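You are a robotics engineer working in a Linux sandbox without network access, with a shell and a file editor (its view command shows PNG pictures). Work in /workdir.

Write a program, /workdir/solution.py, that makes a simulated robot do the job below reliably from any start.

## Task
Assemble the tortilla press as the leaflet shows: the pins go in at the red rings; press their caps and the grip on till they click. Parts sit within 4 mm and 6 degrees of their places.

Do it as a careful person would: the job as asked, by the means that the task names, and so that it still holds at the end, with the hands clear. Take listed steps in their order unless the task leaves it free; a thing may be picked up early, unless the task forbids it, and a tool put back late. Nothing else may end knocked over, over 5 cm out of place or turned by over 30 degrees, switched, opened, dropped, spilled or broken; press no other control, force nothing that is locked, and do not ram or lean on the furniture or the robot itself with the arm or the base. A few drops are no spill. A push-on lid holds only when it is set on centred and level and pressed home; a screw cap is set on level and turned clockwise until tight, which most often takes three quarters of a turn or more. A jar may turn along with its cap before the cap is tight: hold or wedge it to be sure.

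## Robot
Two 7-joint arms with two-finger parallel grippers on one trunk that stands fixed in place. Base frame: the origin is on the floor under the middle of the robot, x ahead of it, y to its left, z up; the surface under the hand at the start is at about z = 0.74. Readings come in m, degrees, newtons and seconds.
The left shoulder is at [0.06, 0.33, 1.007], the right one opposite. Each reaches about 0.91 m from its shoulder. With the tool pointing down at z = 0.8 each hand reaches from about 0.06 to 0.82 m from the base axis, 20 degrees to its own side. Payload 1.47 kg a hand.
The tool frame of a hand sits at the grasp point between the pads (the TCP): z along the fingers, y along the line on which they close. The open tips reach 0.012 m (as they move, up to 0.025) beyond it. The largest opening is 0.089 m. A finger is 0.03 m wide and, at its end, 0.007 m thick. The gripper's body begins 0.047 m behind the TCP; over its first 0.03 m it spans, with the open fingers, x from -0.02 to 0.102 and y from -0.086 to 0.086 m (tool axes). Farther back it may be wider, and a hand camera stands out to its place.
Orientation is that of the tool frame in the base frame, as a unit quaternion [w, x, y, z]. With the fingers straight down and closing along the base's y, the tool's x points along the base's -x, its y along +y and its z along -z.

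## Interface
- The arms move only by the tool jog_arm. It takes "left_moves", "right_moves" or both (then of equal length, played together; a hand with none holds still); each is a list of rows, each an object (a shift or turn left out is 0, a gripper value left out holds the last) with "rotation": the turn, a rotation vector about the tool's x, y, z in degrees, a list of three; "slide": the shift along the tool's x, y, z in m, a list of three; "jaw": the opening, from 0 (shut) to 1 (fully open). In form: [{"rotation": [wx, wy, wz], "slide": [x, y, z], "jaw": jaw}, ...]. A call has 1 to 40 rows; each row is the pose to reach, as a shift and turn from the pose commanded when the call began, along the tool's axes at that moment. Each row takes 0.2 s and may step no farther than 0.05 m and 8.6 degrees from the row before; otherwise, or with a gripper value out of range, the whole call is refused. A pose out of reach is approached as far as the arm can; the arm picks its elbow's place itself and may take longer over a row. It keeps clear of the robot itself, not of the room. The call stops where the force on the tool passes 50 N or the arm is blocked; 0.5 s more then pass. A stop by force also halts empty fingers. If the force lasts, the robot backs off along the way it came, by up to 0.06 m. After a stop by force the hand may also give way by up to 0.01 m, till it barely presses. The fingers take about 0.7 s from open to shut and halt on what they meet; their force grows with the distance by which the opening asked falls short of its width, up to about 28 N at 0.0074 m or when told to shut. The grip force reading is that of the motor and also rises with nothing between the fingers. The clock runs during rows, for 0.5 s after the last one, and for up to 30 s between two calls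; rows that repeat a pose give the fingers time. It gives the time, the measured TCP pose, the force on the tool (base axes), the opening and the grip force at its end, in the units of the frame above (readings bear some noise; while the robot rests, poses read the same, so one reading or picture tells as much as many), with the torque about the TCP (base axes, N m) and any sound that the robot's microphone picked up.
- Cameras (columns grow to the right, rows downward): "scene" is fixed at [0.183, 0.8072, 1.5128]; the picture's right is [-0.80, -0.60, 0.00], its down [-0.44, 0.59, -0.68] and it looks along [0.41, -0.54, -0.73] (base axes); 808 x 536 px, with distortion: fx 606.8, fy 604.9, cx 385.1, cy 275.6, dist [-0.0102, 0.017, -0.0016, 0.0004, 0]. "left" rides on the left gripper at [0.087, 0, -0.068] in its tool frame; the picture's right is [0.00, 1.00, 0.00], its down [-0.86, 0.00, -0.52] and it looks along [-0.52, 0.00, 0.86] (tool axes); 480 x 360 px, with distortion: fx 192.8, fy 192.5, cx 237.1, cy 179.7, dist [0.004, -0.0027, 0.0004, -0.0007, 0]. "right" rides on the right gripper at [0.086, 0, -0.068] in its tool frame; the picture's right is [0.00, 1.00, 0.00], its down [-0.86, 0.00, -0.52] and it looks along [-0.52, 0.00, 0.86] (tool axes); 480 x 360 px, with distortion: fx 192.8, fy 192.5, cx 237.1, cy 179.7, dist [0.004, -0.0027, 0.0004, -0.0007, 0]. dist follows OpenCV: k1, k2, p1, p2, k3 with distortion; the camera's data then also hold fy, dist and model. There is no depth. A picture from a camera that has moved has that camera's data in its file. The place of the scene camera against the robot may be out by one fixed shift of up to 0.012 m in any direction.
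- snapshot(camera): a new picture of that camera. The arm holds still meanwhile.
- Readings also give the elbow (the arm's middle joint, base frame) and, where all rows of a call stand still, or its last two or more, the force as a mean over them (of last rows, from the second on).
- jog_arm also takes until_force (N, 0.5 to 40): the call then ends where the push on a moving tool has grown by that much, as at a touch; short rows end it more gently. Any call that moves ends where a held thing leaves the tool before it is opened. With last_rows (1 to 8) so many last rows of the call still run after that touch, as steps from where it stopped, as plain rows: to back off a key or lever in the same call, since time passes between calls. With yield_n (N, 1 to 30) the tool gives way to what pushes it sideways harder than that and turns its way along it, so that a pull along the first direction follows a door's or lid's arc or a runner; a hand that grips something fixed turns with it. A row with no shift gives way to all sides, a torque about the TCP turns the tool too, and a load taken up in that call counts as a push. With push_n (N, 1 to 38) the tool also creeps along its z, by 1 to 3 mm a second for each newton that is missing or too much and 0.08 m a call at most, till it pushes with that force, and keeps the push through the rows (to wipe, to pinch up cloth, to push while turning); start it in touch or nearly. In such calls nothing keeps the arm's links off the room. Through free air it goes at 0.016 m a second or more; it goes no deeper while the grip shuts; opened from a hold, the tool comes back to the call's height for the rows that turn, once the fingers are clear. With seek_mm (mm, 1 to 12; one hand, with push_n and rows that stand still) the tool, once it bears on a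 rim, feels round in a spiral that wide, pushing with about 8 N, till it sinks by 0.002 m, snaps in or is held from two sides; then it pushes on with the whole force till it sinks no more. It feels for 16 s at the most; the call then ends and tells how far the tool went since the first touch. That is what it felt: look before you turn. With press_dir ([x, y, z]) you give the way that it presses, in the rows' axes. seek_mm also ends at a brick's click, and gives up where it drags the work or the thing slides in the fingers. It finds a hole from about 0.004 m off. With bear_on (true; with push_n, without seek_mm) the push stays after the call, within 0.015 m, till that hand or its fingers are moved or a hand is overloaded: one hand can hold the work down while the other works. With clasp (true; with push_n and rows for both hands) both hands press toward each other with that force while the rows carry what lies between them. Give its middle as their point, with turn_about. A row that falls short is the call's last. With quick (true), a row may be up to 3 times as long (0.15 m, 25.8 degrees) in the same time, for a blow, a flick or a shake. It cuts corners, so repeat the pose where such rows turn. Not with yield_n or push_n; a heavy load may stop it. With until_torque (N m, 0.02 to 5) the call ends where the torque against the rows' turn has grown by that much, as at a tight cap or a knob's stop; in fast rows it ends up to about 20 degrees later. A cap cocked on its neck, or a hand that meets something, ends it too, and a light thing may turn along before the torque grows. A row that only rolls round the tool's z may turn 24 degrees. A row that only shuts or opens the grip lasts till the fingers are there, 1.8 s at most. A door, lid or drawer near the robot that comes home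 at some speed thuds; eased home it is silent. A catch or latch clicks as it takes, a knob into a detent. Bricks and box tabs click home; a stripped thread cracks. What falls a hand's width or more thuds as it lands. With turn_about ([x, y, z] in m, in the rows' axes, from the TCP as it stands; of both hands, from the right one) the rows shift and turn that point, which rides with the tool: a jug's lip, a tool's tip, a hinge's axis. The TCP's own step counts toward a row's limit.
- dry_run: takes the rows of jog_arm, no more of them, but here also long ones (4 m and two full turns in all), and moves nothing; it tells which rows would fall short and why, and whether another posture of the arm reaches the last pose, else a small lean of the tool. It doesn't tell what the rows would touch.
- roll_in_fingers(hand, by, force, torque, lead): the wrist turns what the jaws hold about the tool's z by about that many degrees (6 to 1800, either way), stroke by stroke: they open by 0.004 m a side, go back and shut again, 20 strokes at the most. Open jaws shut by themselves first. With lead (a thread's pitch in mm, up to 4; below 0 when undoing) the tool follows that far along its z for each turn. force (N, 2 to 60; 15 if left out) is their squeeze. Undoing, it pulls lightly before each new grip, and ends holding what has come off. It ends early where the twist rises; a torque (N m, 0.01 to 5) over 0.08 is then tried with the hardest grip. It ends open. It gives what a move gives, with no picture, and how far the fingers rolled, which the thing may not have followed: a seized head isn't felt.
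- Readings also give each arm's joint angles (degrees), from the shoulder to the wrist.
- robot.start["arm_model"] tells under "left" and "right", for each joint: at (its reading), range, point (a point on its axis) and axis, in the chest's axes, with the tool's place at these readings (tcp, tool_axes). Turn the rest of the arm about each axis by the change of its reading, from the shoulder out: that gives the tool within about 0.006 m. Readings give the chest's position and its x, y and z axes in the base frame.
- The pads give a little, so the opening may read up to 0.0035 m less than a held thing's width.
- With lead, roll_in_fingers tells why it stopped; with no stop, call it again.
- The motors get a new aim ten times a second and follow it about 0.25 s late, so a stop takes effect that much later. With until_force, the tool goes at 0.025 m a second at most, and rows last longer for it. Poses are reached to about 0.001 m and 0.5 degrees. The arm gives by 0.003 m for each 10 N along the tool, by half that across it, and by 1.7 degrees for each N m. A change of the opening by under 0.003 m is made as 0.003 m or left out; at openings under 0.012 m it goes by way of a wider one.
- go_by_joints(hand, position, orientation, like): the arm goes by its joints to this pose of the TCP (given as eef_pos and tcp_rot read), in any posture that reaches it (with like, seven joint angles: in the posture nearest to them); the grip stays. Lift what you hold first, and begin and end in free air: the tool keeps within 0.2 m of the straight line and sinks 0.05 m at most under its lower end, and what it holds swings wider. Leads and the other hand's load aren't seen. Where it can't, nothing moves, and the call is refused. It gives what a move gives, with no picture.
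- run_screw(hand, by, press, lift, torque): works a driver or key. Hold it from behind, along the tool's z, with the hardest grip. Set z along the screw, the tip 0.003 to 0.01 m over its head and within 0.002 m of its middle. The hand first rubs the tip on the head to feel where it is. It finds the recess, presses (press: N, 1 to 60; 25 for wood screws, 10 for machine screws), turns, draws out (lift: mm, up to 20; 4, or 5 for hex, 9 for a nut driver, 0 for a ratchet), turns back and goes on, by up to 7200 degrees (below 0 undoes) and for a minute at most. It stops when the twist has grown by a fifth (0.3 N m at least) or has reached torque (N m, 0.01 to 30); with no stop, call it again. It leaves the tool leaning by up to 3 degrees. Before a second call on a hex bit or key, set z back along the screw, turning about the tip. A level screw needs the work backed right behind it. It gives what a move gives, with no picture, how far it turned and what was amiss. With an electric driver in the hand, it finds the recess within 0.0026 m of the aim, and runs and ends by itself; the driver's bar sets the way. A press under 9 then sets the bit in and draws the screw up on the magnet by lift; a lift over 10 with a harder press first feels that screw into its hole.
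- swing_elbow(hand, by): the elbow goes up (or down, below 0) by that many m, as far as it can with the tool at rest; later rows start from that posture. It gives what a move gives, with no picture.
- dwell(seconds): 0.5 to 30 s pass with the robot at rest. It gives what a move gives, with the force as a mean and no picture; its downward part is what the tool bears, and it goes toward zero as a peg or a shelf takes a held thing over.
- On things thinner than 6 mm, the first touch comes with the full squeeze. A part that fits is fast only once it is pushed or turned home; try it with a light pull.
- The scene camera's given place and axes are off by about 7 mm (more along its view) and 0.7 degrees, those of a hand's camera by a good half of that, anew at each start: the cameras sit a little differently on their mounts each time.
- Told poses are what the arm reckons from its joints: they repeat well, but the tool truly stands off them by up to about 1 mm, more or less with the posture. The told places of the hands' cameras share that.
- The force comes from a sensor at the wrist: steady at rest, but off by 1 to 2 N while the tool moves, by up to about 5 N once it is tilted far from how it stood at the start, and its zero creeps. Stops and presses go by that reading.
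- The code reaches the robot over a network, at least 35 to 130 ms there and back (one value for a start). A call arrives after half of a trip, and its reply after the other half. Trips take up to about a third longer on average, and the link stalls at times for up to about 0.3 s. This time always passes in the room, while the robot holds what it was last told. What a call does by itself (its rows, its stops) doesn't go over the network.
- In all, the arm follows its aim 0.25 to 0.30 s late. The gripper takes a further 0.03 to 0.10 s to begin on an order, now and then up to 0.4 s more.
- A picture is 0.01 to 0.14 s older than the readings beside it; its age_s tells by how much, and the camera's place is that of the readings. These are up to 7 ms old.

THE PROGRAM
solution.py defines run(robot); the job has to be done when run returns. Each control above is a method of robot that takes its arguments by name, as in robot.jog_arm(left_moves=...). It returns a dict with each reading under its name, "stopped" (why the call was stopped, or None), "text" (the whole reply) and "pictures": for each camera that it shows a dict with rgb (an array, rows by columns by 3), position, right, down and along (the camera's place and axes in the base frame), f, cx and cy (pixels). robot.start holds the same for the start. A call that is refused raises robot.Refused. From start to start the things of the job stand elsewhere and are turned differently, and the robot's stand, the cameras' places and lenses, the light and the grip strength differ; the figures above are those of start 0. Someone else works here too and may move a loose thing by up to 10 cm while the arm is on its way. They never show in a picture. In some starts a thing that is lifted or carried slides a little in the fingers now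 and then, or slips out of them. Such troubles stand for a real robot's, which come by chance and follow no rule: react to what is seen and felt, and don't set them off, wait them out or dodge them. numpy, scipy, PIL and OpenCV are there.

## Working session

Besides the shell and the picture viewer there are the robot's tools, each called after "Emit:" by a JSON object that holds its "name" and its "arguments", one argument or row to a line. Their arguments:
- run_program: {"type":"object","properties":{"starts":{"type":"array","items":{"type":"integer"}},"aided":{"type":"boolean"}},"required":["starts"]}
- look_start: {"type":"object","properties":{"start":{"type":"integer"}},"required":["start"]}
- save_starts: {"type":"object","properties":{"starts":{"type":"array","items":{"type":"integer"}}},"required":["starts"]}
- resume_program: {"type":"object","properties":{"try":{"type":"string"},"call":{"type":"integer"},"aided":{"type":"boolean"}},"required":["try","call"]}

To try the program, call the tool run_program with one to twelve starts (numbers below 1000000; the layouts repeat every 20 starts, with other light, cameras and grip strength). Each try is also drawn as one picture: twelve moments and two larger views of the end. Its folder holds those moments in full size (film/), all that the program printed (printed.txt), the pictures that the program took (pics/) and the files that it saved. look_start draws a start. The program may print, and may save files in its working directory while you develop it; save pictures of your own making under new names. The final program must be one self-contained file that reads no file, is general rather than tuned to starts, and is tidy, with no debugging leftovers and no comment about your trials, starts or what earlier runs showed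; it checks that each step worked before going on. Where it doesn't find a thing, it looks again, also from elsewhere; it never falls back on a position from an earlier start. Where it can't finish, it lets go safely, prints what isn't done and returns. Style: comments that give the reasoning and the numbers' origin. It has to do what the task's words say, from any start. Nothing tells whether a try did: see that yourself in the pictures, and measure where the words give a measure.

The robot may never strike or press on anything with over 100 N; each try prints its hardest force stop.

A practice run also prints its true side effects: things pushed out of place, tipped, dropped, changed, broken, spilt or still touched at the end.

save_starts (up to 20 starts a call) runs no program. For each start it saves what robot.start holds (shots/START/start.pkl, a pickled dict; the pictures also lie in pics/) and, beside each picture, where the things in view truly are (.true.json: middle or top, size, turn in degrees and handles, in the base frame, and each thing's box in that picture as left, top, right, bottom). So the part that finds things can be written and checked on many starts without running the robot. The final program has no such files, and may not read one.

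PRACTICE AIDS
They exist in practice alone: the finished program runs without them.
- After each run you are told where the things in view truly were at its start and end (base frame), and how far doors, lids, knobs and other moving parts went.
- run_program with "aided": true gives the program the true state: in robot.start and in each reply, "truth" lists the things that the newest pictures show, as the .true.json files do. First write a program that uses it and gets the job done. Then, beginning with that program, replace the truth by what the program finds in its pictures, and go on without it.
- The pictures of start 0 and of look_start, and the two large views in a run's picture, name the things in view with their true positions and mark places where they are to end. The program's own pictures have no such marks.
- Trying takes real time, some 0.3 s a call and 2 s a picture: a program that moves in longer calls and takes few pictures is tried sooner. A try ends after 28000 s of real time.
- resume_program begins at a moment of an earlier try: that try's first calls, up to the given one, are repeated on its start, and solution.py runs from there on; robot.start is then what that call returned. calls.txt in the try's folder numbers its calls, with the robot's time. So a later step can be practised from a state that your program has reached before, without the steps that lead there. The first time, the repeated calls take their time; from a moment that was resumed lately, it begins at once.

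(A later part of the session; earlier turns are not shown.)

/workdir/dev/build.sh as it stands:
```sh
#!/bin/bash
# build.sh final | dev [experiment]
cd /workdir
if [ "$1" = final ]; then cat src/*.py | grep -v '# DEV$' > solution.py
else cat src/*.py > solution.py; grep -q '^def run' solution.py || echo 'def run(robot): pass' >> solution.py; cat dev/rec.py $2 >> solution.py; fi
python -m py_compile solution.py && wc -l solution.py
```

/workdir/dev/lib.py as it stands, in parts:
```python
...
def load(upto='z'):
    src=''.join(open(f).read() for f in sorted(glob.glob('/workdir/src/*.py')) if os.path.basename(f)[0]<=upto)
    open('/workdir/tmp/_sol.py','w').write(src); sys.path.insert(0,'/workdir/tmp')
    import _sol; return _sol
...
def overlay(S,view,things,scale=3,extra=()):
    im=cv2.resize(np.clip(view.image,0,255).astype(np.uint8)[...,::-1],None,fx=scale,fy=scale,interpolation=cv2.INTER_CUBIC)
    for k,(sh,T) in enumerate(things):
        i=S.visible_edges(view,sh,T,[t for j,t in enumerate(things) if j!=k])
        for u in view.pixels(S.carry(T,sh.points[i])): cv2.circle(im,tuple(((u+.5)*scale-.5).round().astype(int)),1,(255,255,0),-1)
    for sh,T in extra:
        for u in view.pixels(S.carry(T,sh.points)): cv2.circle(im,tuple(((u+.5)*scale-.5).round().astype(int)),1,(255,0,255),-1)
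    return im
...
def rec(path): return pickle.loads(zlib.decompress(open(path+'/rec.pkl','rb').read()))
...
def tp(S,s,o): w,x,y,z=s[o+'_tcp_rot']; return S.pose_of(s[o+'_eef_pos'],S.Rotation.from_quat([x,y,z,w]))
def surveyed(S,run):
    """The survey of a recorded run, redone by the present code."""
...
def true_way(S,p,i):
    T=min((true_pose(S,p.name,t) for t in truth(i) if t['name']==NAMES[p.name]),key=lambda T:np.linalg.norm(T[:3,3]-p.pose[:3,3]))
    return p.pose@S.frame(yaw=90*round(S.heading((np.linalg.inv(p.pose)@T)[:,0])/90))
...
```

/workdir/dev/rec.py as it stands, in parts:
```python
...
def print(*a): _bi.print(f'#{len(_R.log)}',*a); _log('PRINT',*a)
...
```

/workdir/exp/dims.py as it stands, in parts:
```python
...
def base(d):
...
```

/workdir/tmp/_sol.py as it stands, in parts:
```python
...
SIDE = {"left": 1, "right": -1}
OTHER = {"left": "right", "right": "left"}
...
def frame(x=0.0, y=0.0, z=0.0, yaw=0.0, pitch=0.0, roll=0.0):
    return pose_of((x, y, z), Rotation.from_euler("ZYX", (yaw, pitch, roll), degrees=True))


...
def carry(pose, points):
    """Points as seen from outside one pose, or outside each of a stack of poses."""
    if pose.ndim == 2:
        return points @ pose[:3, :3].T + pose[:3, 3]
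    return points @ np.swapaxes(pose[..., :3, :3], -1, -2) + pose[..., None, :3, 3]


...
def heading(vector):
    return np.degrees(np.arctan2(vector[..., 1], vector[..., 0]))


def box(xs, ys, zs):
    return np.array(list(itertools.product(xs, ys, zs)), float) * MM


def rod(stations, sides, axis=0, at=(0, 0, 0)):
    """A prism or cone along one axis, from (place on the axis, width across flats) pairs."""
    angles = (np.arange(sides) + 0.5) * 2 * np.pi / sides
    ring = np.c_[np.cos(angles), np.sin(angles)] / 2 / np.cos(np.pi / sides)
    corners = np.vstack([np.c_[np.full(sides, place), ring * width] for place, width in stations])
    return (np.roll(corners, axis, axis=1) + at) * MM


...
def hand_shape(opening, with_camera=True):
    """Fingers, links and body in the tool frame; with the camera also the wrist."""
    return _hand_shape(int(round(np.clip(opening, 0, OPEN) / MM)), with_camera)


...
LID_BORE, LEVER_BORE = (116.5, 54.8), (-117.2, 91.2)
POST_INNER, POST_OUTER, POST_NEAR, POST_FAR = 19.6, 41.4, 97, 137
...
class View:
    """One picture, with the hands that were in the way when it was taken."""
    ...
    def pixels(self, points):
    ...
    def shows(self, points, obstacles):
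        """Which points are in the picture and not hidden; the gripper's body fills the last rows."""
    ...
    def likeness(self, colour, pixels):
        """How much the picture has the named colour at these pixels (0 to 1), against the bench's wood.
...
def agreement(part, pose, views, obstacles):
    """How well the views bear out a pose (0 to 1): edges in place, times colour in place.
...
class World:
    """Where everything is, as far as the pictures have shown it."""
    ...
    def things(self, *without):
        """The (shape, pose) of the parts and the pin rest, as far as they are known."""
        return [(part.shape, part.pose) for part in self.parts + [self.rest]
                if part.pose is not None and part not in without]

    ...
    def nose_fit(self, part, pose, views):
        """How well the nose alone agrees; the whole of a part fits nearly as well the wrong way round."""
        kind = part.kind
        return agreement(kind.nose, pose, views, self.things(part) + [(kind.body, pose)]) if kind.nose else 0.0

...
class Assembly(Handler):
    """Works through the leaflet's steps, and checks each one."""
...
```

View /workdir/tmp/a.png

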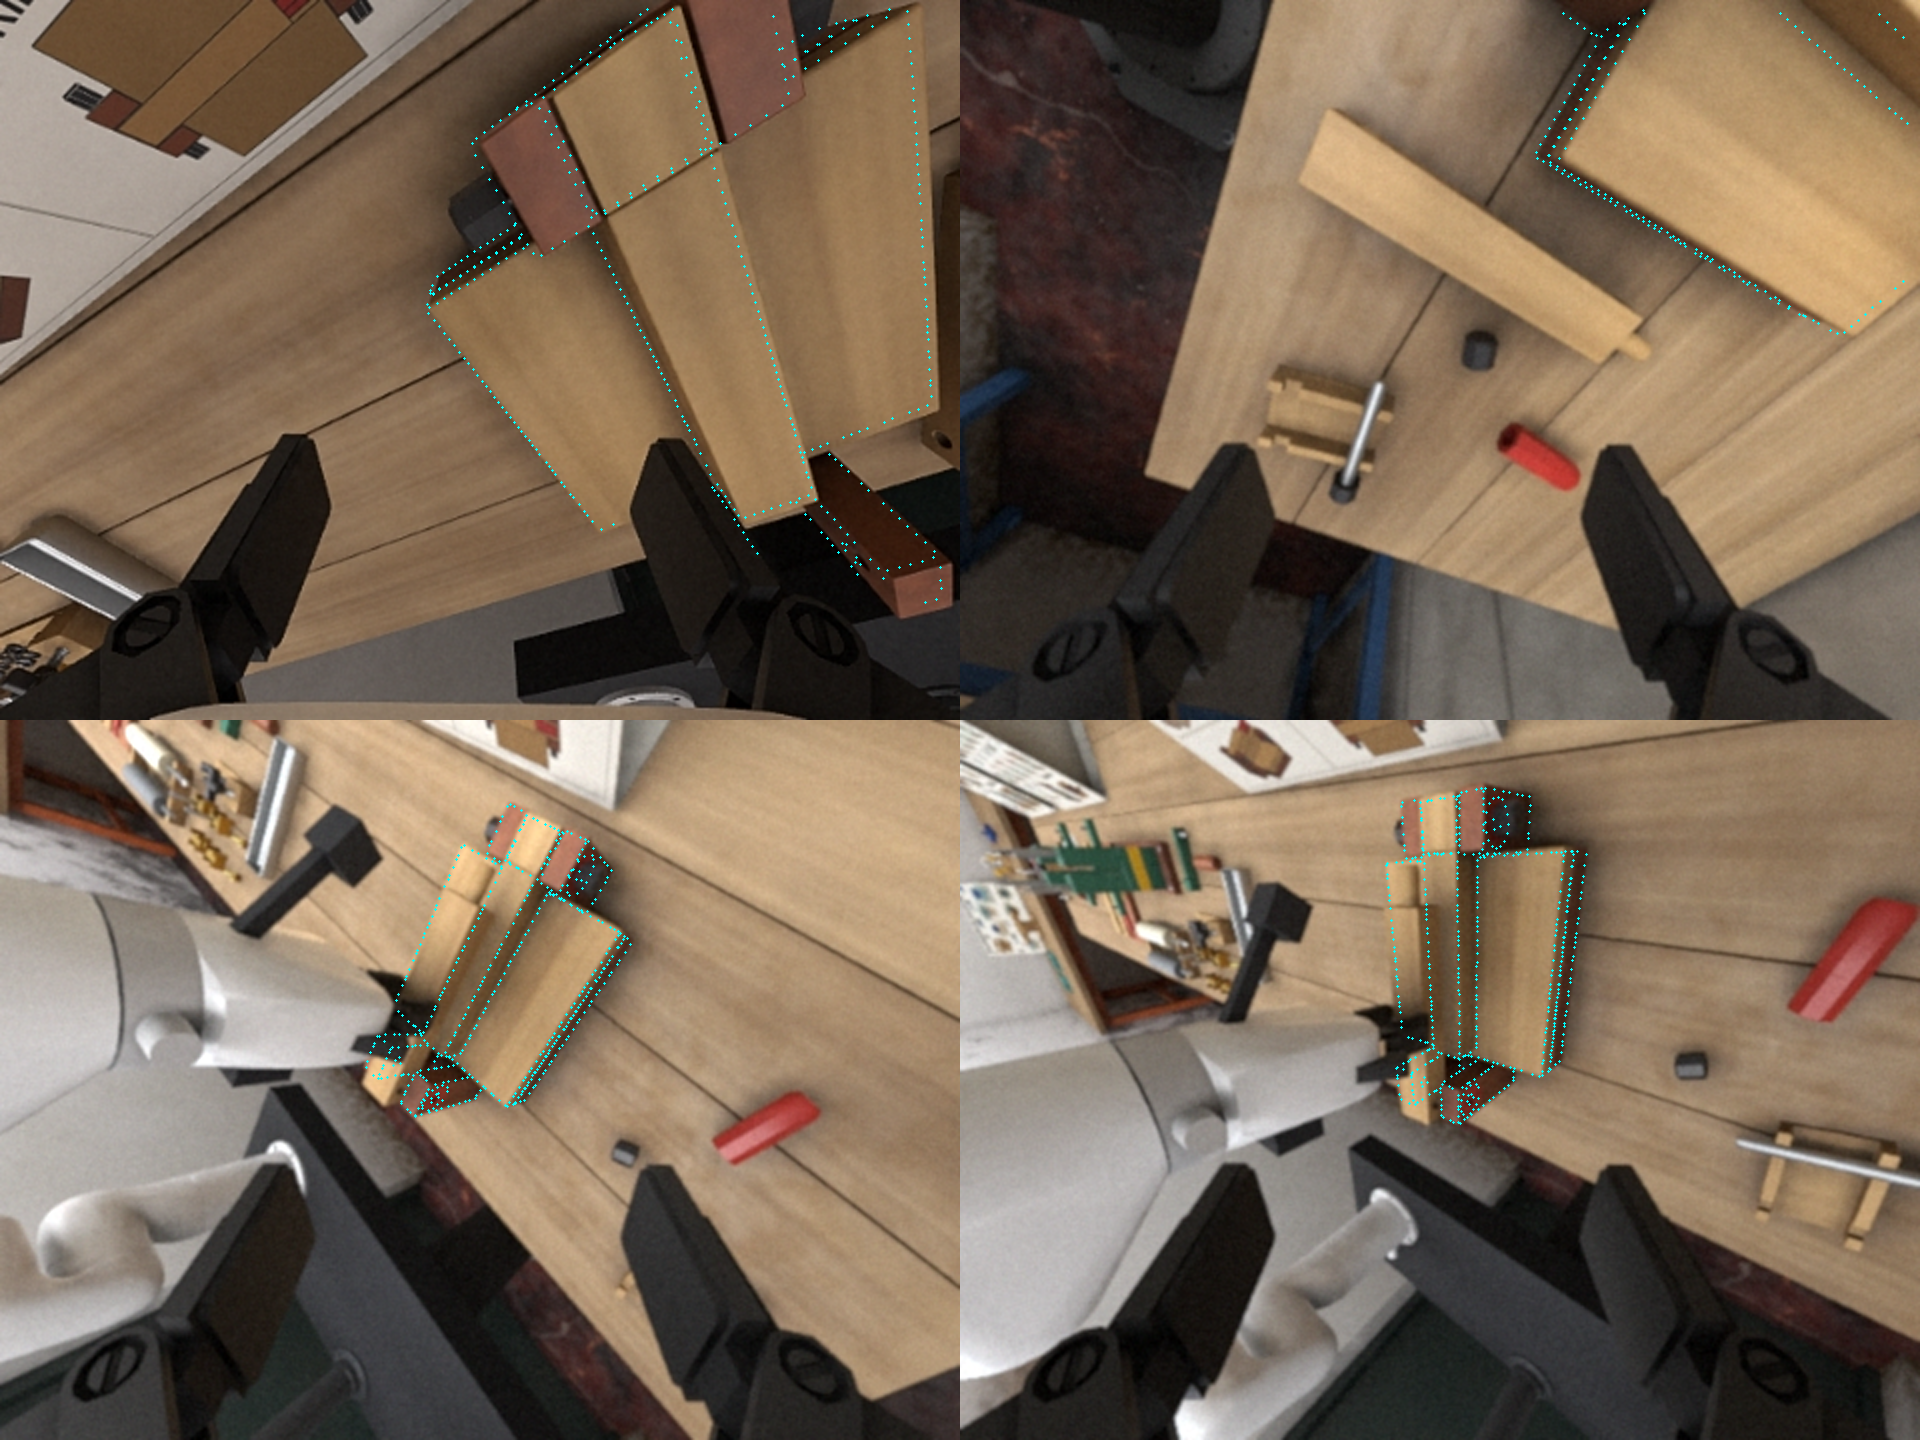

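```bash
cd /workdir && cat > solution.py <<'E'
def run(robot):
    s=robot.start
    print({k:v for k,v in s.items() if k.startswith(('left_','time','stopped'))})
    r=robot.jog_arm(left_moves=[{}]*3)
    print({k:v for k,v in r.items() if k.startswith(('left_','time','stopped'))})
    for c in ('right','left'):
        r=robot.snapshot(camera=c)
    print([t for t in r.get('truth',[]) if 'press' in t['name']])
E
```

```text
(no output)
```

Emit:
{"name": "resume_program", "arguments": {
  "try": "runs/034_start109",
  "call": 202,
  "aided": true
}}

```text
start 109: the program ran to its end; ended at 469 s after 3 calls; force stops 0; side effects: press lever is still touched; picture: runs/035_start109/film.png
truly, at the start (base frame, m): press base middle [0.599, 0.154, 0.796], turned -87.0 degrees; press lid middle [0.548, 0.435, 0.763], turned 154.0 degrees; press lever middle [0.528, 0.001, 0.754], turned -92.0 degrees; hinge pin middle [0.459, -0.168, 0.76], turned -80.0 degrees; hinge pin middle [0.512, -0.158, 0.76], turned -80.0 degrees; lever grip middle [0.642, -0.11, 0.752], turned -99.0 degrees; end cap middle [0.548, -0.054, 0.751], turned 33.0 degrees; end cap middle [0.657, -0.18, 0.751], turned 40.0 degrees; pin rest middle [0.485, -0.158, 0.75], turned -80.0 degrees
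truly, at the end (base frame, m): press base middle [0.6, 0.154, 0.796], turned -86.0 degrees; press lid middle [0.621, 0.157, 0.793], turned -86.0 degrees; press lever middle [0.578, 0.15, 0.854], turned -87.0 degrees; hinge pin middle [0.716, 0.16, 0.794], turned -177.0 degrees; hinge pin middle [0.512, -0.158, 0.76], turned -60.0 degrees; lever grip middle [0.642, -0.11, 0.752], turned -99.0 degrees; end cap middle [0.548, -0.054, 0.751], turned 33.0 degrees; end cap middle [0.713, 0.215, 0.794], turned -177.0 degrees; pin rest middle [0.485, -0.158, 0.75], turned -80.0 degrees; tortilla press leaflet middle [0.868, 0.366, 0.873], turned -89.0 degrees
{'stopped': "stopped in row 4 (left hand): the force on the tool changed by as much as was asked; the commanded pose now lies on the row's line, as far along as the tool got", 'time_s': 467.3, 'left_eef_pos': [0.5662, 0.1501, 0.8905], 'left_tcp_rot': [0.0, 1.0, 0.027, 0.001], 'left_force': [0.3, 1.0, -2.0], 'left_torque': [0.23, -0.01, -0.11], 'left_width': 0.0357, 'left_grasp_force': 26.2, 'left_joint angles': [-8.2, 19.6, 30.7, 107.9, -12.0, 55.6, 30.9], 'left_elbow': [0.203, 0.324, 1.2679], 'stopped in row 4 (left hand)': "the force on the tool changed by as much as was asked; the commanded pose now lies on the row's line, as far along as the tool got"}
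{'stopped': None, 'time_s': 468.4, 'left_eef_pos': [0.5662, 0.15, 0.8906], 'left_tcp_rot': [0.0, 1.0, 0.026, 0.001], 'left_force': [0.4, 1.6, -2.3], 'left_mean force': [0.31, 1.43, -2.24], 'left_torque': [0.23, -0.02, -0.14], 'left_width': 0.0357, 'left_grasp_force': 26.4, 'left_joint angles': [-8.2, 19.6, 30.7, 107.9, -12.0, 55.6, 30.9], 'left_elbow': [0.2032, 0.3229, 1.2679]}
[{'name': 'press base', 'centre': [0.6, 0.154, 0.796], 'size': [0.19, 0.274, 0.111], 'yaw': -86.0, 'tilt': 0, 'foot_top_z': [0.74, 0.851]}, {'name': 'press lid', 'centre': [0.621, 0.157, 0.793], 'size': [0.19, 0.23, 0.047], 'yaw': -86.0, 'tilt': 0, 'foot_top_z': [0.77, 0.817]}, {'name': 'press lever', 'centre': [0.578, 0.15, 0.854], 'size': [0.036, 0.028, 0.223], 'yaw': -87.0, 'tilt': 90, 'foot_top_z': [0.839, 0.869]}, {'name': 'tortilla press leaflet', 'centre': [0.868, 0.366, 0.873], 'size': [0.42, 0.193, 0.265], 'yaw': -89.0, 'tilt': 0, 'foot_top_z': [0.74, 1.005]}]
```

```bash
cd /workdir && dev/build.sh dev && cat dev/lg.sh
```

```text
2494 solution.py
#!/bin/bash
# lg.sh dir from_pattern [lines] [width]
sed -n "/$2/,\$p" runs/$1/log.txt | grep -v "go_by" | sed 's/stopped in row \([0-9]*\) ([a-z]* hand): the force on the tool changed by as much as was asked.*/TOUCH \1/; s/ el\[.*\] *$//; s/, /,/g; s/   */ /g' | head -${3:-80} | cut -c1-${4:-150}
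```

Emit:
{"name": "run_program", "arguments": {
  "starts": [109]
}}

```text
start 109: the program ran to its end; ended at 491 s after 250 calls; force stops 0; side effects: none; picture: runs/036_start109/film.png
truly, at the start (base frame, m): press base middle [0.599, 0.154, 0.796], turned -87.0 degrees; press lid middle [0.548, 0.435, 0.763], turned 154.0 degrees; press lever middle [0.528, 0.001, 0.754], turned -92.0 degrees; hinge pin middle [0.459, -0.168, 0.76], turned -80.0 degrees; hinge pin middle [0.512, -0.158, 0.76], turned -80.0 degrees; lever grip middle [0.642, -0.11, 0.752], turned -99.0 degrees; end cap middle [0.548, -0.054, 0.751], turned 33.0 degrees; end cap middle [0.657, -0.18, 0.751], turned 40.0 degrees; pin rest middle [0.485, -0.158, 0.75], turned -80.0 degrees
truly, at the end (base frame, m): press base middle [0.597, 0.142, 0.796], turned -80.0 degrees; press lid middle [0.578, 0.138, 0.793], turned 100.0 degrees; press lever middle [0.528, 0.001, 0.754], turned -92.0 degrees; hinge pin middle [0.432, 0.31, 0.748], turned 90.0 degrees; lever grip middle [0.642, -0.11, 0.752], turned -99.0 degrees; end cap middle [0.548, -0.054, 0.751], turned 33.0 degrees; drip pan middle [0.575, 0.655, 0.752], turned 0.0 degrees; crank handle middle [0.675, 0.751, 0.752], turned 148.0 degrees
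#113 lid's pin: the lid's pin does not go in
#148 lid's pin: the lid's pin does not go in
#186 lid's pin: it is not in its place
#202 lid: the lid is far off its line
#210 lid: the left hand met something on its way
#214 lid: the lid is far off its line
#222 lid: the left hand met something on its way
#227 lid: the left hand met something on its way
#232 lid: the left hand met something on its way
#237 lid: the left hand met something on its way
#250 Not done: lid, lid's pin, lid's pin's cap, lever, lever's pin, lever's pin's cap, grip
#250 calls 250 real 753 cpu 27
```

```bash
cd /workdir && grep -v "go_by" runs/036_start109/log.txt | sed 's/stopped in row \([0-9]*\) ([a-z]* hand): the force on the tool changed by as much as was asked.*/TOUCH \1/; s/ el\[.*\] *$//; s/, /,/g; s/   */ /g' | sed -n 1,150p | cut -c1-230
```

```text
 # 2 t7 jog R [400.1,-519.9,999.2] -130/0 w88.8 F[-0.09,0.13,0.19]
 # 5 t14 jog L [620.3,379.4,950.0] 90/0 w88.8 F[0.12,-0.08,0.0]
 # 6 snap left
 # 8 t18 jog L [600.1,300.1,950.2] -180/0 w88.8 F[-0.17,-0.18,-0.09]
 # 9 snap left
 # 11 t22 jog L [579.5,250.9,950.7] -90/0 w88.8 F[0.03,-0.11,-0.04]
 # 12 snap left
 # 14 t28 jog L [400.5,520.6,999.9] 130/0 w88.8 F[-0.03,0.03,0.09]
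 # 17 t36 jog R [622.3,-101.0,951.0] -90/0 w88.8 F[0.22,0.4,0.18]
 # 18 t37 jog 10.0 R [619.6,-100.2,950.1] -90/0 w88.8 F[0.13,0.27,0.44] 
 # 19 snap right
 # 21 t41 jog R [640.1,-99.2,950.0] -180/0 w88.8 F[0.07,0.12,0.31]
 # 22 snap right
 # 24 t46 jog R [579.9,-30.1,949.0] 90/0 w88.8 F[0.07,0.22,0.22]
 # 25 snap right
 STOCK
SURVEY base[599,153,740]/93 lid[555,452,740]/154 lever[514,1,739]/89 grip[642,-112,752]/171 pin[469,-217,761]/100 pin[521,-208,761]/100 cap[658,-181,751]/120 cap[548,-55,751]/109
STEP lid
 FIND_FRONT lid
 # 27 t69 jog R [435.9,-424.3,990.3] -157/0 w88.8 F[-0.05,0.38,0.32]
 # 28 t71 jog R [400.3,-519.8,1000.2] -130/0 w88.8 F[-0.09,0.14,0.19]
 # 31 t75 jog L [469.3,492.3,910.9] 150/20 w88.8 F[0.48,0.04,-0.18]
 # 32 snap left
 fit lid 0.85 [-0.6,0.4,0.0] [0.0,0.1,0.1]
 fit lid 0.75 [0.0,-0.0,-0.0] [-0.0,-0.1,-0.0]
 signs 0.85 0.66
 PLAN lid left [552.0,443.6,785.9] -116/0 -> [590.0,152.6,816.1] -177/0 final
 PICK lid
 # 34 t80 jog L [552.6,444.6,887.2] -116/0 w44.7 F[0.28,-0.04,0.03]
 # 35 t84 jog 10.0 L [551.7,443.5,830.3] -116/0 w44.7 F[0.28,0.04,0.07] 
 # 36 snap left
 fit lid 0.78 [0.1,-0.3,0.2] [0.0,-0.1,-0.1]
 # 37 t87 jog 10.0 L [552.6,444.0,786.6] -116/0 w44.7 F[0.35,0.0,-0.03] 
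 # 38 t88 jog L [552.5,444.0,786.6] -116/0 w35.9 F[-0.07,0.17,0.27]
 # 39 t94 jog 10.0 L [552.1,444.1,922.4] -116/0 w35.9 F[0.02,-0.18,-4.51] 
 # 41 t98 jog L [590.0,152.6,923.1] -176/0 w35.9 F[0.33,-0.41,-4.76]
 # 42 t99 jog 10.0 L [590.3,152.9,908.7] -177/0 w35.9 F[0.24,-0.3,-4.88] 
 # 44 t104 jog R [571.8,-33.7,1032.7] 180/40 w88.8 F[0.32,0.12,0.44]
 # 45 snap right
 fit base 0.64 [-0.3,-0.1,-1.1] [0.0,-0.0,-0.1]
 fit lid 0.59 [-1.2,-0.6,-0.5] [0.2,-0.1,0.3]
 sight [92.7,1.3,0.1]
 GUIDE [92.7,1.3,0.1]
 # 46 t109 jog 4.0 L [589.4,154.1,863.8] -177/0 w35.9 F[0.15,-0.23,-4.95] 
 short 47.7
 # 47 snap right
 fit base 0.49 [-0.1,-0.3,-0.6] [-0.0,-0.0,0.0]
 fit base 0.48 [-0.4,-0.4,-0.0] [-0.0,-0.0,-0.0]
 fit lid 0.64 [-0.6,0.2,0.5] [0.1,0.1,0.2]
 sight [47.7,0.7,0.4]
 # 48 t114 jog 4.0 L [589.6,153.9,816.6] -177/0 w35.9 F[0.22,-0.56,-2.37] TOUCH 20
 short 0.5
 # 49 t115 jog L [589.7,153.9,816.6] -177/0 w40.3 F[0.16,-0.2,-0.7]
 # 50 t118 jog 10.0 L [588.9,153.4,861.7] -177/0 w40.3 F[0.07,-0.14,-0.24] 
 EXAMINE [0.5,0.4,0.3]
 # 52 t123 jog R [400.2,-519.6,1000.3] -130/0 w88.8 F[-0.1,-0.13,0.42]
 # 54 t126 jog 10.0 L [589.6,153.6,899.2] -177/0 w40.3 F[0.23,-0.14,-0.41] 
 # 56 t130 jog L [542.9,134.6,964.2] -150/0 w88.8 F[0.29,-0.21,-0.36]
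 # 57 snap left
 fit base 0.33 [1.7,0.8,0.0] [0.1,-0.2,0.2]
 fit base 0.31 [1.7,1.3,0.0] [0.0,-0.0,0.3]
 fit lid 0.86 [-0.5,-0.3,-0.8] [0.2,-0.1,-0.3]
 fit lid 0.86 [-0.0,0.0,-0.1] [0.0,-0.0,0.0]
 fit lid 0.86 [-0.0,0.0,-0.0] [-0.0,0.0,-0.0]
 signs 0.86 0.51
DONE lid [-0.8 0.6 0.4]
STEP lid's pin
 PLAN pin left [468.6,-217.5,783.2] 100/15 -> [430.0,261.3,773.1] 90/18 stage
 PICK pin
 # 59 t137 jog L [468.1,-205.6,891.1] 101/15 w29.6 F[0.15,-0.27,-0.38]
 # 60 t140 jog 10.0 L [466.1,-205.9,827.0] 100/15 w29.6 F[0.36,-0.18,-0.35] 
 # 61 snap left
 fit pin 0.68 [1.1,0.8,0.0] [-0.0,0.0,-0.2]
 # 62 t144 jog 10.0 L [468.1,-215.8,783.4] 100/15 w29.6 F[0.14,-0.24,-0.43] 
 # 63 t145 jog L [468.1,-215.8,783.4] 100/15 w21.2 F[0.01,-0.22,-0.4]
 LAY_DOWN pin
 # 64 t151 jog 10.0 L [468.3,-215.5,907.5] 100/15 w21.2 F[0.32,-0.19,-0.78] 
 # 66 t156 jog L [429.3,261.9,906.1] 90/18 w21.2 F[0.04,0.21,-0.78]
 # 67 t161 jog 10.0 L [430.4,262.0,803.8] 90/18 w21.2 F[0.0,-0.16,-0.72] 
 # 68 snap left
 fit pin 0.67 [1.2,0.5,-0.8] [-0.0,2.7,0.0]
 # 69 t163 jog 4.0 L [430.8,260.8,775.1] 90/15 w21.2 F[0.19,-0.16,0.3] TOUCH 5
 # 70 t164 jog L [430.9,260.8,775.1] 90/15 w26.5 F[0.1,-0.32,-0.01]
 # 71 t167 jog 10.0 L [431.2,272.1,818.4] 90/15 w26.5 F[0.12,-0.3,-0.12] 
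 PLAN pin left [430.0,244.2,770.3] 90/12 -> [478.3,213.7,813.4] -87/15 final
 PICK pin
 # 72 t172 jog 10.0 L [430.9,273.2,903.2] 90/15 w26.5 F[0.28,-0.27,-0.02] 
 # 74 t174 jog L [430.3,234.7,902.7] 90/11 w30.4 F[0.07,-0.15,-0.21]
 # 75 t179 jog 10.0 L [429.9,235.1,813.3] 90/11 w30.4 F[0.3,-0.23,0.07] 
 # 76 snap left
 fit pin 0.81 [2.3,-0.4,0.1] [-0.0,0.0,0.2]
 # 77 t182 jog 10.0 L [429.9,247.6,771.0] 90/12 w30.4 F[0.21,-0.39,-0.05] 
 # 78 t183 jog L [430.3,247.7,771.2] 90/12 w21.2 F[0.46,-0.17,0.19]
 # 79 t189 jog 10.0 L [431.4,247.8,906.1] 90/12 w21.2 F[0.09,-0.24,-0.8] 
 # 81 t196 jog L [464.9,322.4,910.5] -114/11 w21.2 F[0.32,-0.14,-0.61]
 # 82 t198 jog L [471.1,334.0,904.7] -86/16 w21.2 F[0.22,0.0,-0.59]
 # 83 t203 jog 10.0 L [470.2,333.7,814.9] -87/15 w21.2 F[0.17,-0.29,-0.69] 
 # 85 t208 jog R [598.7,-2.8,915.5] -90/40 w88.8 F[0.09,0.36,0.63]
 # 86 snap right
 fit base 0.38 [-1.3,-0.3,-0.6] [-0.0,0.2,-0.0]
 fit base 0.37 [-1.2,-0.3,0.0] [-0.0,0.0,0.1]
 sight [122.0,2.1,0.5]
 GUIDE [122.0,2.1,0.5]
 # 87 snap left
 fit pin 0.86 [0.2,0.4,0.8] [0.0,3.1,0.0]
 line_up [-0.0,0.0,-0.0]
 # 88 t212 jog 6.0 L [472.4,311.5,811.7] -87/19 w21.2 F[0.3,0.0,-0.5] TOUCH 14
 short 98.6
 # 89 snap right
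 fit base 0.38 [-1.2,0.5,-0.9] [-0.2,0.2,0.4]
 fit base 0.36 [-0.7,-1.3,0.0] [0.0,0.0,1.3]
 sight [100.8,2.3,0.6]
 # 90 t214 jog 20 L [471.1,332.6,811.1] -87/19 w21.2 F[0.26,-0.02,-0.73] 
 # 91 snap left
 fit pin 0.86 [0.0,0.1,0.0] [-0.0,-0.4,-0.0]
 line_up [0.0,0.0,0.0]
 # 92 t217 jog 6.0 L [470.2,307.9,811.9] -86/18 w21.2 F[0.3,0.0,-0.8] TOUCH 13
 short 97.4
 # 93 snap right
 fit base 0.34 [-1.1,0.4,0.5] [-0.2,0.1,0.5]
 fit base 0.39 [-1.0,-0.9,-0.0] [0.0,0.0,1.4]
 sight [99.6,1.5,0.5]
 # 94 t219 jog 20 L [468.3,330.4,812.1] -86/18 w21.2 F[0.23,-0.15,-0.55] 
 # 95 snap left
 fit pin 0.88 [0.0,0.0,-0.0] [-0.0,-0.2,-0.0]
 line_up [0.0,0.0,0.0]
 # 96 t222 jog 6.0 L [469.1,305.5,810.8] -85/18 w21.2 F[0.2,0.2,-0.8] TOUCH 13
 short 97.3
 # 97 snap right
 fit base 0.35 [-0.9,-0.5,-0.4] [-0.2,0.1,0.3]
 fit base 0.37 [-0.8,-0.9,-0.0] [0.0,-0.0,0.8]
 sight [98.7,1.0,0.2]
 # 98 t224 jog 20 L [467.6,328.6,811.0] -85/18 w21.2 F[0.33,0.09,-0.72] 
 # 99 snap left
 fit pin 0.83 [-0.2,0.0,0.1] [-0.0,-0.1,-0.0]
 line_up [-0.0,-0.0,-0.0]
 # 100 t227 jog 6.0 L [470.5,304.6,812.1] -85/18 w21.2 F[0.1,-0.2,-1.0] TOUCH 12
 short 98.1
 # 101 snap right
 fit base 0.35 [-0.6,0.2,-0.5] [-0.2,0.1,0.4]
 fit base 0.34 [0.1,-1.1,0.0] [0.0,0.0,1.3]
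 sight [99.5,3.3,0.6]
 # 102 t229 jog 20 L [468.6,326.7,812.0] -85/18 w21.2 F[0.23,0.05,-0.98] 
 # 103 snap left
 fit pin 0.82 [0.0,-0.0,0.0] [-0.0,-0.2,-0.0]
 line_up [-0.0,-0.0,0.0]
 # 104 t233 jog 6.0 L [466.0,302.6,811.1] -85/18 w21.2 F[0.2,-0.1,-0.9] TOUCH 14
 short 97.9
 # 105 snap right
 fit base 0.38 [-0.6,0.1,-0.7] [-0.2,0.2,0.4]
```

```bash
cd /workdir && sed -n '/^def surveyed/,$p' dev/lib.py; sed -n '/^class World/,/def map_room/p' src/d_world.py; ls runs/*/rec.pkl | wc -l; ls runs/*/rec.pkl | sed 's/runs.\([0-9]*\)_.*/\1/' | uniq -c | tr '\n' ' '; ls dev; cat dev/t49.py | head -40; df -h /workdir | tail -1
```

```text
def surveyed(S,run):
    """The survey of a recorded run, redone by the present code."""
    cache=f'/workdir/tmp/sv_{run}.pkl'
    if not os.path.exists(cache):
        s,log=rec('/workdir/runs/'+run); shots=[]; last=s
        for n,k,rr in log:
            if n in('jog_arm','go_by_joints') and not isinstance(rr,str): last=rr
            if n=='snapshot' and len(shots)<6: shots.append((k['camera'],rr['pictures'][k['camera']],tp(S,last,S.OTHER[k['camera']])))
        pickle.dump((s,shots),open(cache,'wb'))
    s,shots=pickle.load(open(cache,'rb'))
    class R: start=s
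    job=S.Assembly(R); views=[S.View(p,job.cameras[c],.089,(S.hand_shape(.089),T)) for c,p,T in shots]
    job.sweep=lambda:views; job.locate=lambda p:None; job.survey(); return job,views
def cached(S,run):
    """(job with the cached survey result, views)"""
    s,shots=pickle.load(open(f'/workdir/tmp/sv_{run}.pkl','rb')); res=pickle.load(open(f'/workdir/tmp/svres_{run}.pkl','rb'))
    class R: start=s
    job=S.Assembly(R); w=job.world
    for h in S.SIDE: job.cameras[h].offset,job.cameras[h].wood=res['cams'][h]
    for p,T in zip(w.parts+[w.rest],res['poses']): p.pose=T
    return job,[S.View(p,job.cameras[c],.089,(S.hand_shape(.089),T)) for c,p,T in shots]
def true_way(S,p,i):
    T=min((true_pose(S,p.name,t) for t in truth(i) if t['name']==NAMES[p.name]),key=lambda T:np.linalg.norm(T[:3,3]-p.pose[:3,3]))
    return p.pose@S.frame(yaw=90*round(S.heading((np.linalg.inv(p.pose)@T)[:,0])/90))
RUNS=lambda:sorted(os.path.basename(f)[6:-4] for f in glob.glob('/workdir/tmp/svres_*.pkl'))
def shots_after(run,tag):
    """Call numbers of the snapshots that follow a log line starting with tag, up to the next capital tag."""
    out=[]; on=False
    for l in open(f'/workdir/runs/{run}/log.txt'):
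        if l.strip().startswith(tag): on=True
        elif l.strip()[:3].isupper() and l.strip()[0].isalpha(): on=False
        elif on and ' snap ' in l: out.append(int(l.split()[1]))
    return out
def view_in(S,run,n,_c={}):
    if _c.get('run')!=run: _c.update(run=run,log=rec('/workdir/runs/'+run)[1],st=pickle.load(open(f'/workdir/runs/{run}/state0.pkl','rb')),fits=pickle.load(open(f'/workdir/runs/{run}/fits.pkl','rb')))
    log=_c['log']; c=log[n-1][1]['camera']; cam=S.Camera(); cam.offset,cam.wood=_c['st']['cams'][c]
    last=[x[2] for x in log[:n] if x[0] in('jog_arm','go_by_joints','swing_elbow') and not isinstance(x[2],str)][-1]; o=S.OTHER[c]
    return S.View(log[n-1][2]['pictures'][c],cam,last[c+'_width'],(S.hand_shape(last[o+'_width']),tp(S,last,o))),[f for f in _c['fits'] if f[0]==n]
class World:
    """Where everything is, as far as the pictures have shown it."""

    def __init__(self):
        pin, cap = pin_kind(), cap_kind()
        self.base, self.lid = Part("base", base_kind()), Part("lid", lid_kind())
        self.lever, self.grip = Part("lever", lever_kind()), Part("grip", grip_kind())
        self.pins, self.caps = [Part("pin", pin) for _ in "12"], [Part("cap", cap) for _ in "12"]
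        self.parts = [self.base, self.lid, self.lever, self.grip, *self.pins, *self.caps]
        self.rest = Part("pin rest", rest_kind())
        self.mounted = []  # what rides on the base
        self.room = [(Shape([box((200, 1200), (-800, 1000), (-50, 0))], spacing=1), frame(z=BENCH))]
        self.inland = self.bare = None  # distances from the bench's edge, and from all that is not wood

    def things(self, *without):
        """The (shape, pose) of the parts and the pin rest, as far as they are known."""
        return [(part.shape, part.pose) for part in self.parts + [self.rest]
                if part.pose is not None and part not in without]

    def obstacles(self, *without):
        return self.things(*without) + self.room

    def map_room(self, views):
145
     12 005       2 006       2 007       2 008       4 009       8 010      12 011      12 012       8 013       6 014      12 015       6 016       6 017      12 018      12 027      12 028       1 029       1 030       1 031      12 032       1 033       1 036 build.sh
chk.py
ed.py
lg.sh
lib.py
rec.py
resume.py
show.py
t1.py
t10.py
t11.py
t12.py
t13.py
t14.py
t15.py
t16.py
t2.py
t20.py
t21.py
t22.py
t23.py
t24.py
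t25.py
t26.py
t27.py
t3.py
t30.py
t31.py
t32.py
t33.py
t34.py
t35.py
t36.py
t37.py
t38.py
t39.py
t4.py
t40.py
t41.py
t42.py
t43.py
t44.py
t45.py
t46.py
t47.py
t48.py
t49.py
t5.py
t50.py
t51.py
t52.py
t53.py
t54.py
t6.py
t60.py
t7.py
t8.py
t9.py
x_drop.py
x_drop2.py
x_drop3.py
x_force.py
x_survey.py
import sys; sys.path.insert(0,'dev')
from lib import *
S=load('h')
import pickle
run='028_start99'
def job_state(S,run,step):
    st=pickle.load(open(f'runs/{run}/state{step}.pkl','rb')); start,log=rec('runs/'+run)
    job=S.Assembly(Fake(start,log,0)); w=job.world
    for p,(T,k) in zip(w.parts+[w.rest],st['parts']): p.pose,p.front_known,p.last_pose=T,k,T
    w.mounted=[w.parts[k] for k in st['mounted']]
    w.room=[(S.Shape(s,spacing=0.02 if k==2 else 1),T) for k,(s,T) in enumerate(st['room'])]; w.inland,w.bare=st['inland']*np.float32(S.MM),st['bare']*np.float32(S.MM)
    return job
if __name__=='__main__':
    job=job_state(S,run,3); w=job.world; P=job.planner; seat=job.seats[3]
    w.lever.pose=S.frame(0.788,-0.189,0.739,0)
    goal=P.goal_for(seat); typical=S.grasps_of(w.lever.kind)[0]
    gc=P.goal_costs(goal,typical); taking=np.array([P.effort(h,w.lever.pose@typical) for h in S.SIDE])
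    print('goal',gc.min((1,2)),'taking',taking.min(1),'both',(gc[:,0]+taking).min(1))
    stages=P.free_poses(w.lever); print(len(stages)); print(sorted(set((tuple((T[:2,3]*1000).round().astype(int).tolist())) for T in stages)))
    there=np.array([P.effort(h,stages[:,None]@typical) for h in S.SIDE])
    legs=[(there+ends[:,None]).min((0,2)) for ends in (taking,gc.min(1))]
    for T,a,b in zip(stages,*legs): print((T[:2,3]*1000).round(),round(S.heading(T[:,0])),round(a,1),round(b,1))
/dev/vda        252G  9.4G   72G  12% /
```

```bash
cd /workdir && cat > dev/t61.py <<'E'
import sys; sys.path.insert(0,'dev')
from lib import *
S=load('h'); globals().update({k:v for k,v in vars(S).items() if not k.startswith('__')})
bf=World.best_fit
def spy(self,part,guesses,views,*a,**k):
    if part is self.base:
        for g in guesses:
            f,p=bf(self,part,[g],views,*a,**k)
            if p is not None: print('   ',len(views),a,k,(p[:2,3]*1000).round(),round(heading(p[:,0])),round(f,2),'nose',round(self.nose_fit(part,p,views),2))
    r=bf(self,part,guesses,views,*a,**k)
    if part is self.base: print('  ->',round(r[0],2),round(heading(r[1][:,0])))
    return r
World.best_fit=spy
job,views=surveyed(S,'036_start109')
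w=job.world
ims=[overlay(S,v,[(w.base.shape,w.base.pose)],1.3) for v in views]
cv2.imwrite('tmp/a.png',np.vstack([np.hstack(ims[:3]),np.hstack(ims[3:])]))
E
python dev/t61.py
```

```text
    8 () {'count': 1} [595. 151.] 93 0.57 nose 0.2
    8 () {'count': 1} [597. 151.] -178 0.11 nose 0.0
    8 () {'count': 1} [596. 151.] -87 0.53 nose 0.17
    8 () {'count': 1} [600. 152.] 3 0.18 nose 0.03
  -> 0.57 93
    8 () {'count': 1} [636. 158.] 53 0.13 nose 0.02
    8 () {'count': 1} [643. 160.] 135 0.08 nose 0.0
    8 () {'count': 1} [635. 157.] -133 0.11 nose 0.05
    8 () {'count': 1} [640. 160.] -44 0.09 nose 0.07
  -> 0.13 53
    8 () {'count': 1} [565. 151.] 138 0.13 nose 0.07
    8 () {'count': 1} [566. 149.] -137 0.05 nose 0.03
    8 () {'count': 1} [565. 152.] -41 0.1 nose 0.07
    8 () {'count': 1} [568. 148.] 37 0.06 nose 0.06
  -> 0.13 138
    8 () {} [599. 153.] 93 0.52 nose 0.47
  -> 0.52 93
    8 () {'count': 3} [599. 153.] 93 0.51 nose 0.48
    8 () {'count': 3} [599. 153.] -177 0.19 nose 0.0
    8 () {'count': 3} [599. 153.] -87 0.58 nose 0.6
    8 () {'count': 3} [599. 153.] 3 0.2 nose 0.03
  -> 0.58 -87
    8 () {'count': 3} [628. 166.] 54 0.09 nose 0.05
    8 () {'count': 3} [641. 162.] 136 0.09 nose 0.0
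    8 () {'count': 3} [639. 161.] -127 0.07 nose 0.04
    8 () {'count': 3} [641. 157.] -41 0.07 nose 0.06
  -> 0.09 54
    8 () {'count': 3} [565. 145.] 138 0.1 nose 0.08
    8 () {'count': 3} [569. 146.] -147 0.08 nose 0.01
    8 () {'count': 3} [569. 151.] -52 0.09 nose 0.07
    8 () {'count': 3} [558. 158.] 36 0.07 nose 0.06
  -> 0.1 138
    8 () {'count': 3} [624. 113.] 115 0.08 nose 0.13
    8 () {'count': 3} [629. 121.] -145 0.09 nose 0.07
    8 () {'count': 3} [632. 119.] -66 0.09 nose 0.08
    8 () {'count': 3} [624. 117.] 29 0.07 nose 0.0
  -> 0.08 115
    8 () {'count': 3} [574. 130.] 74 0.09 nose 0.09
    8 () {'count': 3} [563. 121.] 167 0.08 nose 0.06
    8 () {'count': 3} [576. 124.] -108 0.12 nose 0.13
    8 () {'count': 3} [563. 127.] -18 0.1 nose 0.0
  -> 0.12 -108
    8 () {'count': 3} [674. 143.] 146 0.05 nose 0.0
    8 () {'count': 3} [669. 152.] -124 0.07 nose 0.07
    8 () {'count': 3} [675. 146.] -25 0.04 nose 0.04
    8 () {'count': 3} [664. 154.] 58 0.08 nose 0.0
  -> 0.07 -124
    8 () {'count': 3} [534. 147.] 6 0.03 nose 0.01
    8 () {'count': 3} [517. 146.] 99 0.06 nose 0.04
    8 () {'count': 3} [532. 149.] -176 0.04 nose 0.0
    8 () {'count': 3} [514. 149.] -88 0.1 nose 0.01
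  -> 0.1 -88
    8 () {'count': 3} [671. 180.] -1 0.04 nose 0.06
    8 () {'count': 3} [669. 188.] 89 0.06 nose 0.0
    8 () {'count': 3} [670. 185.] 179 0.04 nose 0.0
    8 () {'count': 3} [669. 187.] -91 0.07 nose 0.08
  -> 0.07 -91
```

View /workdir/tmp/a.png

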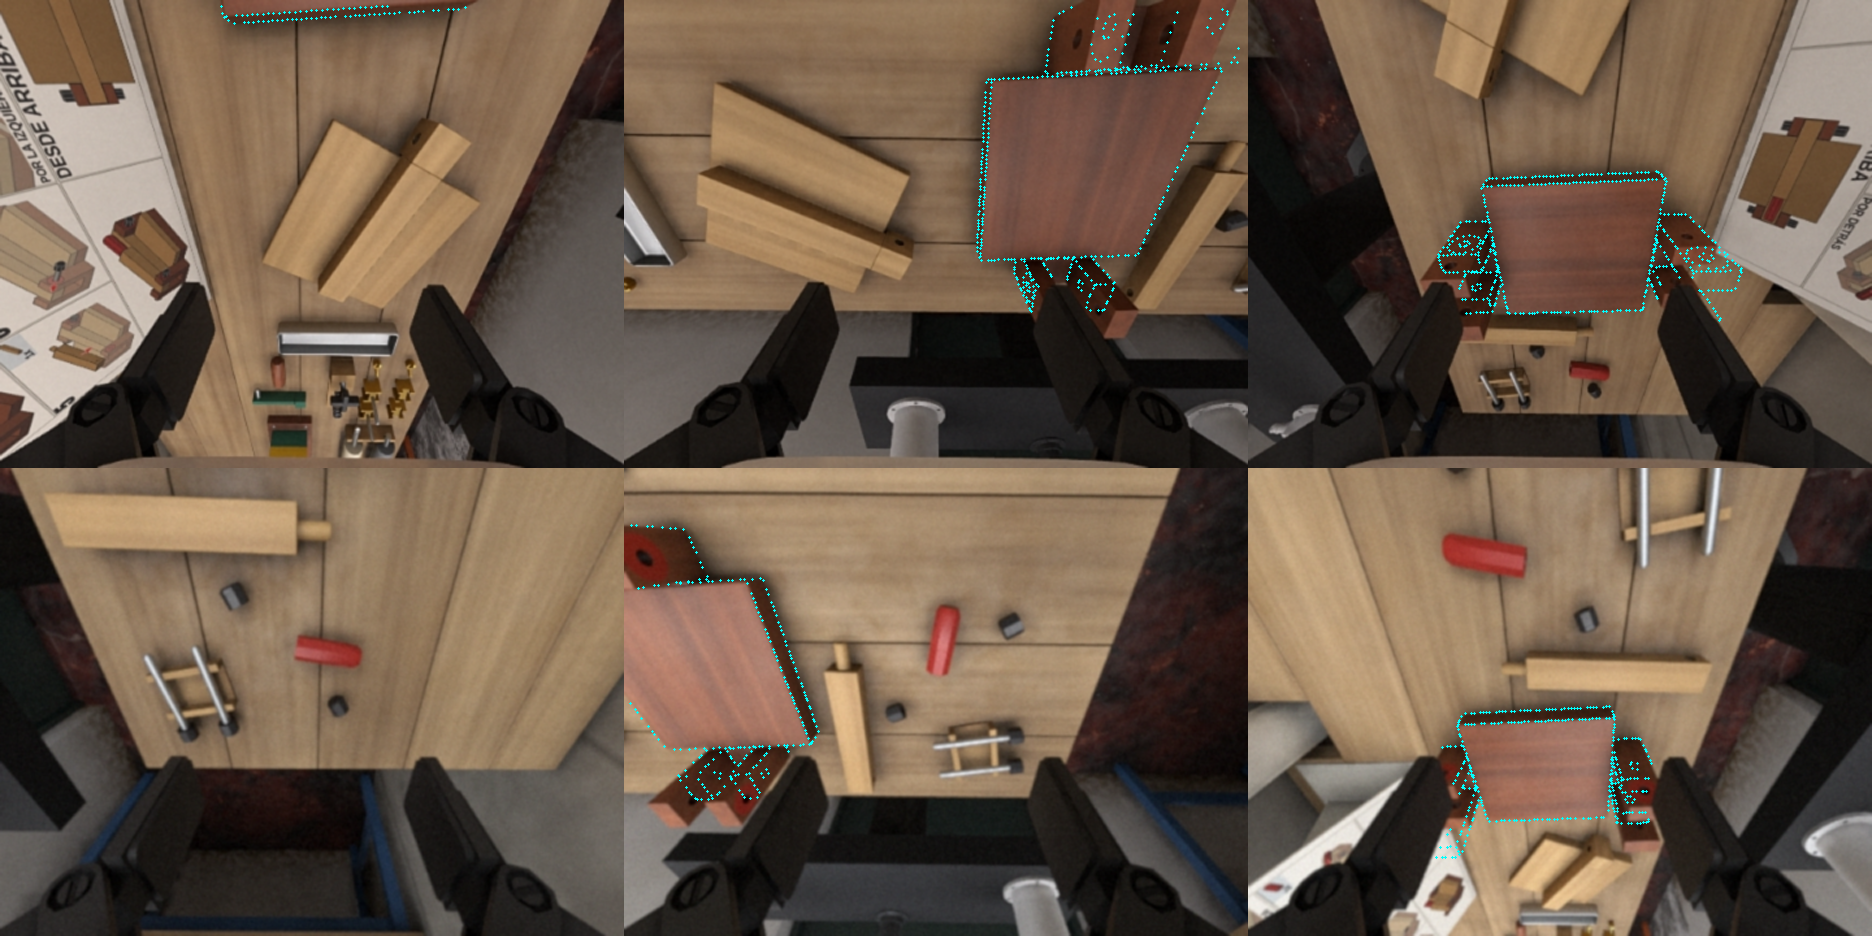

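```bash
cd /workdir && cat > dev/t62.py <<'E'
import sys; sys.path.insert(0,'dev')
from lib import *
S=load('h'); globals().update({k:v for k,v in vars(S).items() if not k.startswith('__')})
def load_run(run):
    cache=f'/workdir/tmp/sv_{run}.pkl'
    if not os.path.exists(cache):
        s,log=rec('/workdir/runs/'+run); shots=[]; last=s
        for n,k,rr in log:
            if n in('jog_arm','go_by_joints') and not isinstance(rr,str): last=rr
            if n=='snapshot' and len(shots)<6: shots.append((k['camera'],rr['pictures'][k['camera']],tp(S,last,S.OTHER[k['camera']])))
        pickle.dump((s,shots),open(cache,'wb'))
    s,shots=pickle.load(open(cache,'rb')); st=pickle.load(open(f'runs/{run}/state0.pkl','rb'))
    class R: start=s
    job=S.Assembly(R); w=job.world
    for h in SIDE: job.cameras[h].offset,job.cameras[h].wood=st['cams'][h]
    for p,(T,k) in zip(w.parts+[w.rest],st['parts']): p.pose=p.last_pose=T
    return job,list(job.latest.values())+[View(p,job.cameras[c],.089,(hand_shape(.089),T)) for c,p,T in shots]
def all_runs(): return [f.split('/')[1] for f in sorted(glob.glob('runs/*/state0.pkl')) if os.path.exists(f[:-10]+'rec.pkl') and int(f[5:8])>=9]
ring=np.vstack([rod([(POST_OUTER+.5,27)],12,at=(0,*b)) for b in (LID_BORE,LEVER_BORE)])
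tops=np.vstack([box((k*25,k*36),(-104,-117,-130),(LEVER_BORE[1]+20,)) for k in(1,-1)])
def col(w,pose,views,pts,colour):
    out=[]
    for v in views:
        P=carry(pose,pts); P=P[v.shows(P,w.things(w.base)+[(w.base.shape,pose)])]
        out.append((len(P),v.likeness(colour,v.pixels(P)[None])[0].sum() if len(P) else 0))
    return np.array(out)
if __name__=='__main__':
  for run in all_runs()[int(sys.argv[1])::2]:
    try: job,views=load_run(run)
    except Exception as e: print(run,'ERR',repr(e)[:60]); continue
    w=job.world; i=int(run.split('start')[1]); T=true_way(S,w.base,i); W=T@frame(yaw=180)
    m=[agreement(w.base,P,views,w.things(w.base))+0.5*w.nose_fit(w.base,P,views) for P in (T,W)]
    r=[col(w,P,views,ring,'red').sum(0) for P in (T,W)]; t=[col(w,P,views,tops,'brown').sum(0) for P in (T,W)]
    print(run,round(heading(T[:,0])),'edge %.2f'%(m[0]-m[1]),'ring %.0f/%.0f %.0f/%.0f'%(r[0][1],r[0][0],r[1][1],r[1][0]),'tops %.0f/%.0f %.0f/%.0f'%(t[0][1],t[0][0],t[1][1],t[1][0]),flush=True)
E
(python dev/t62.py 0 > tmp/o0.txt 2>&1 & python dev/t62.py 1 > tmp/o1.txt 2>&1; wait); cat tmp/o0.txt tmp/o1.txt | sort -k2,2n | awk '{sub("_start","/",$1); print $1,$2,$4,$6,$7,$9,$10}' | paste - - | column -t
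```

```text
bash: column: command not found
```

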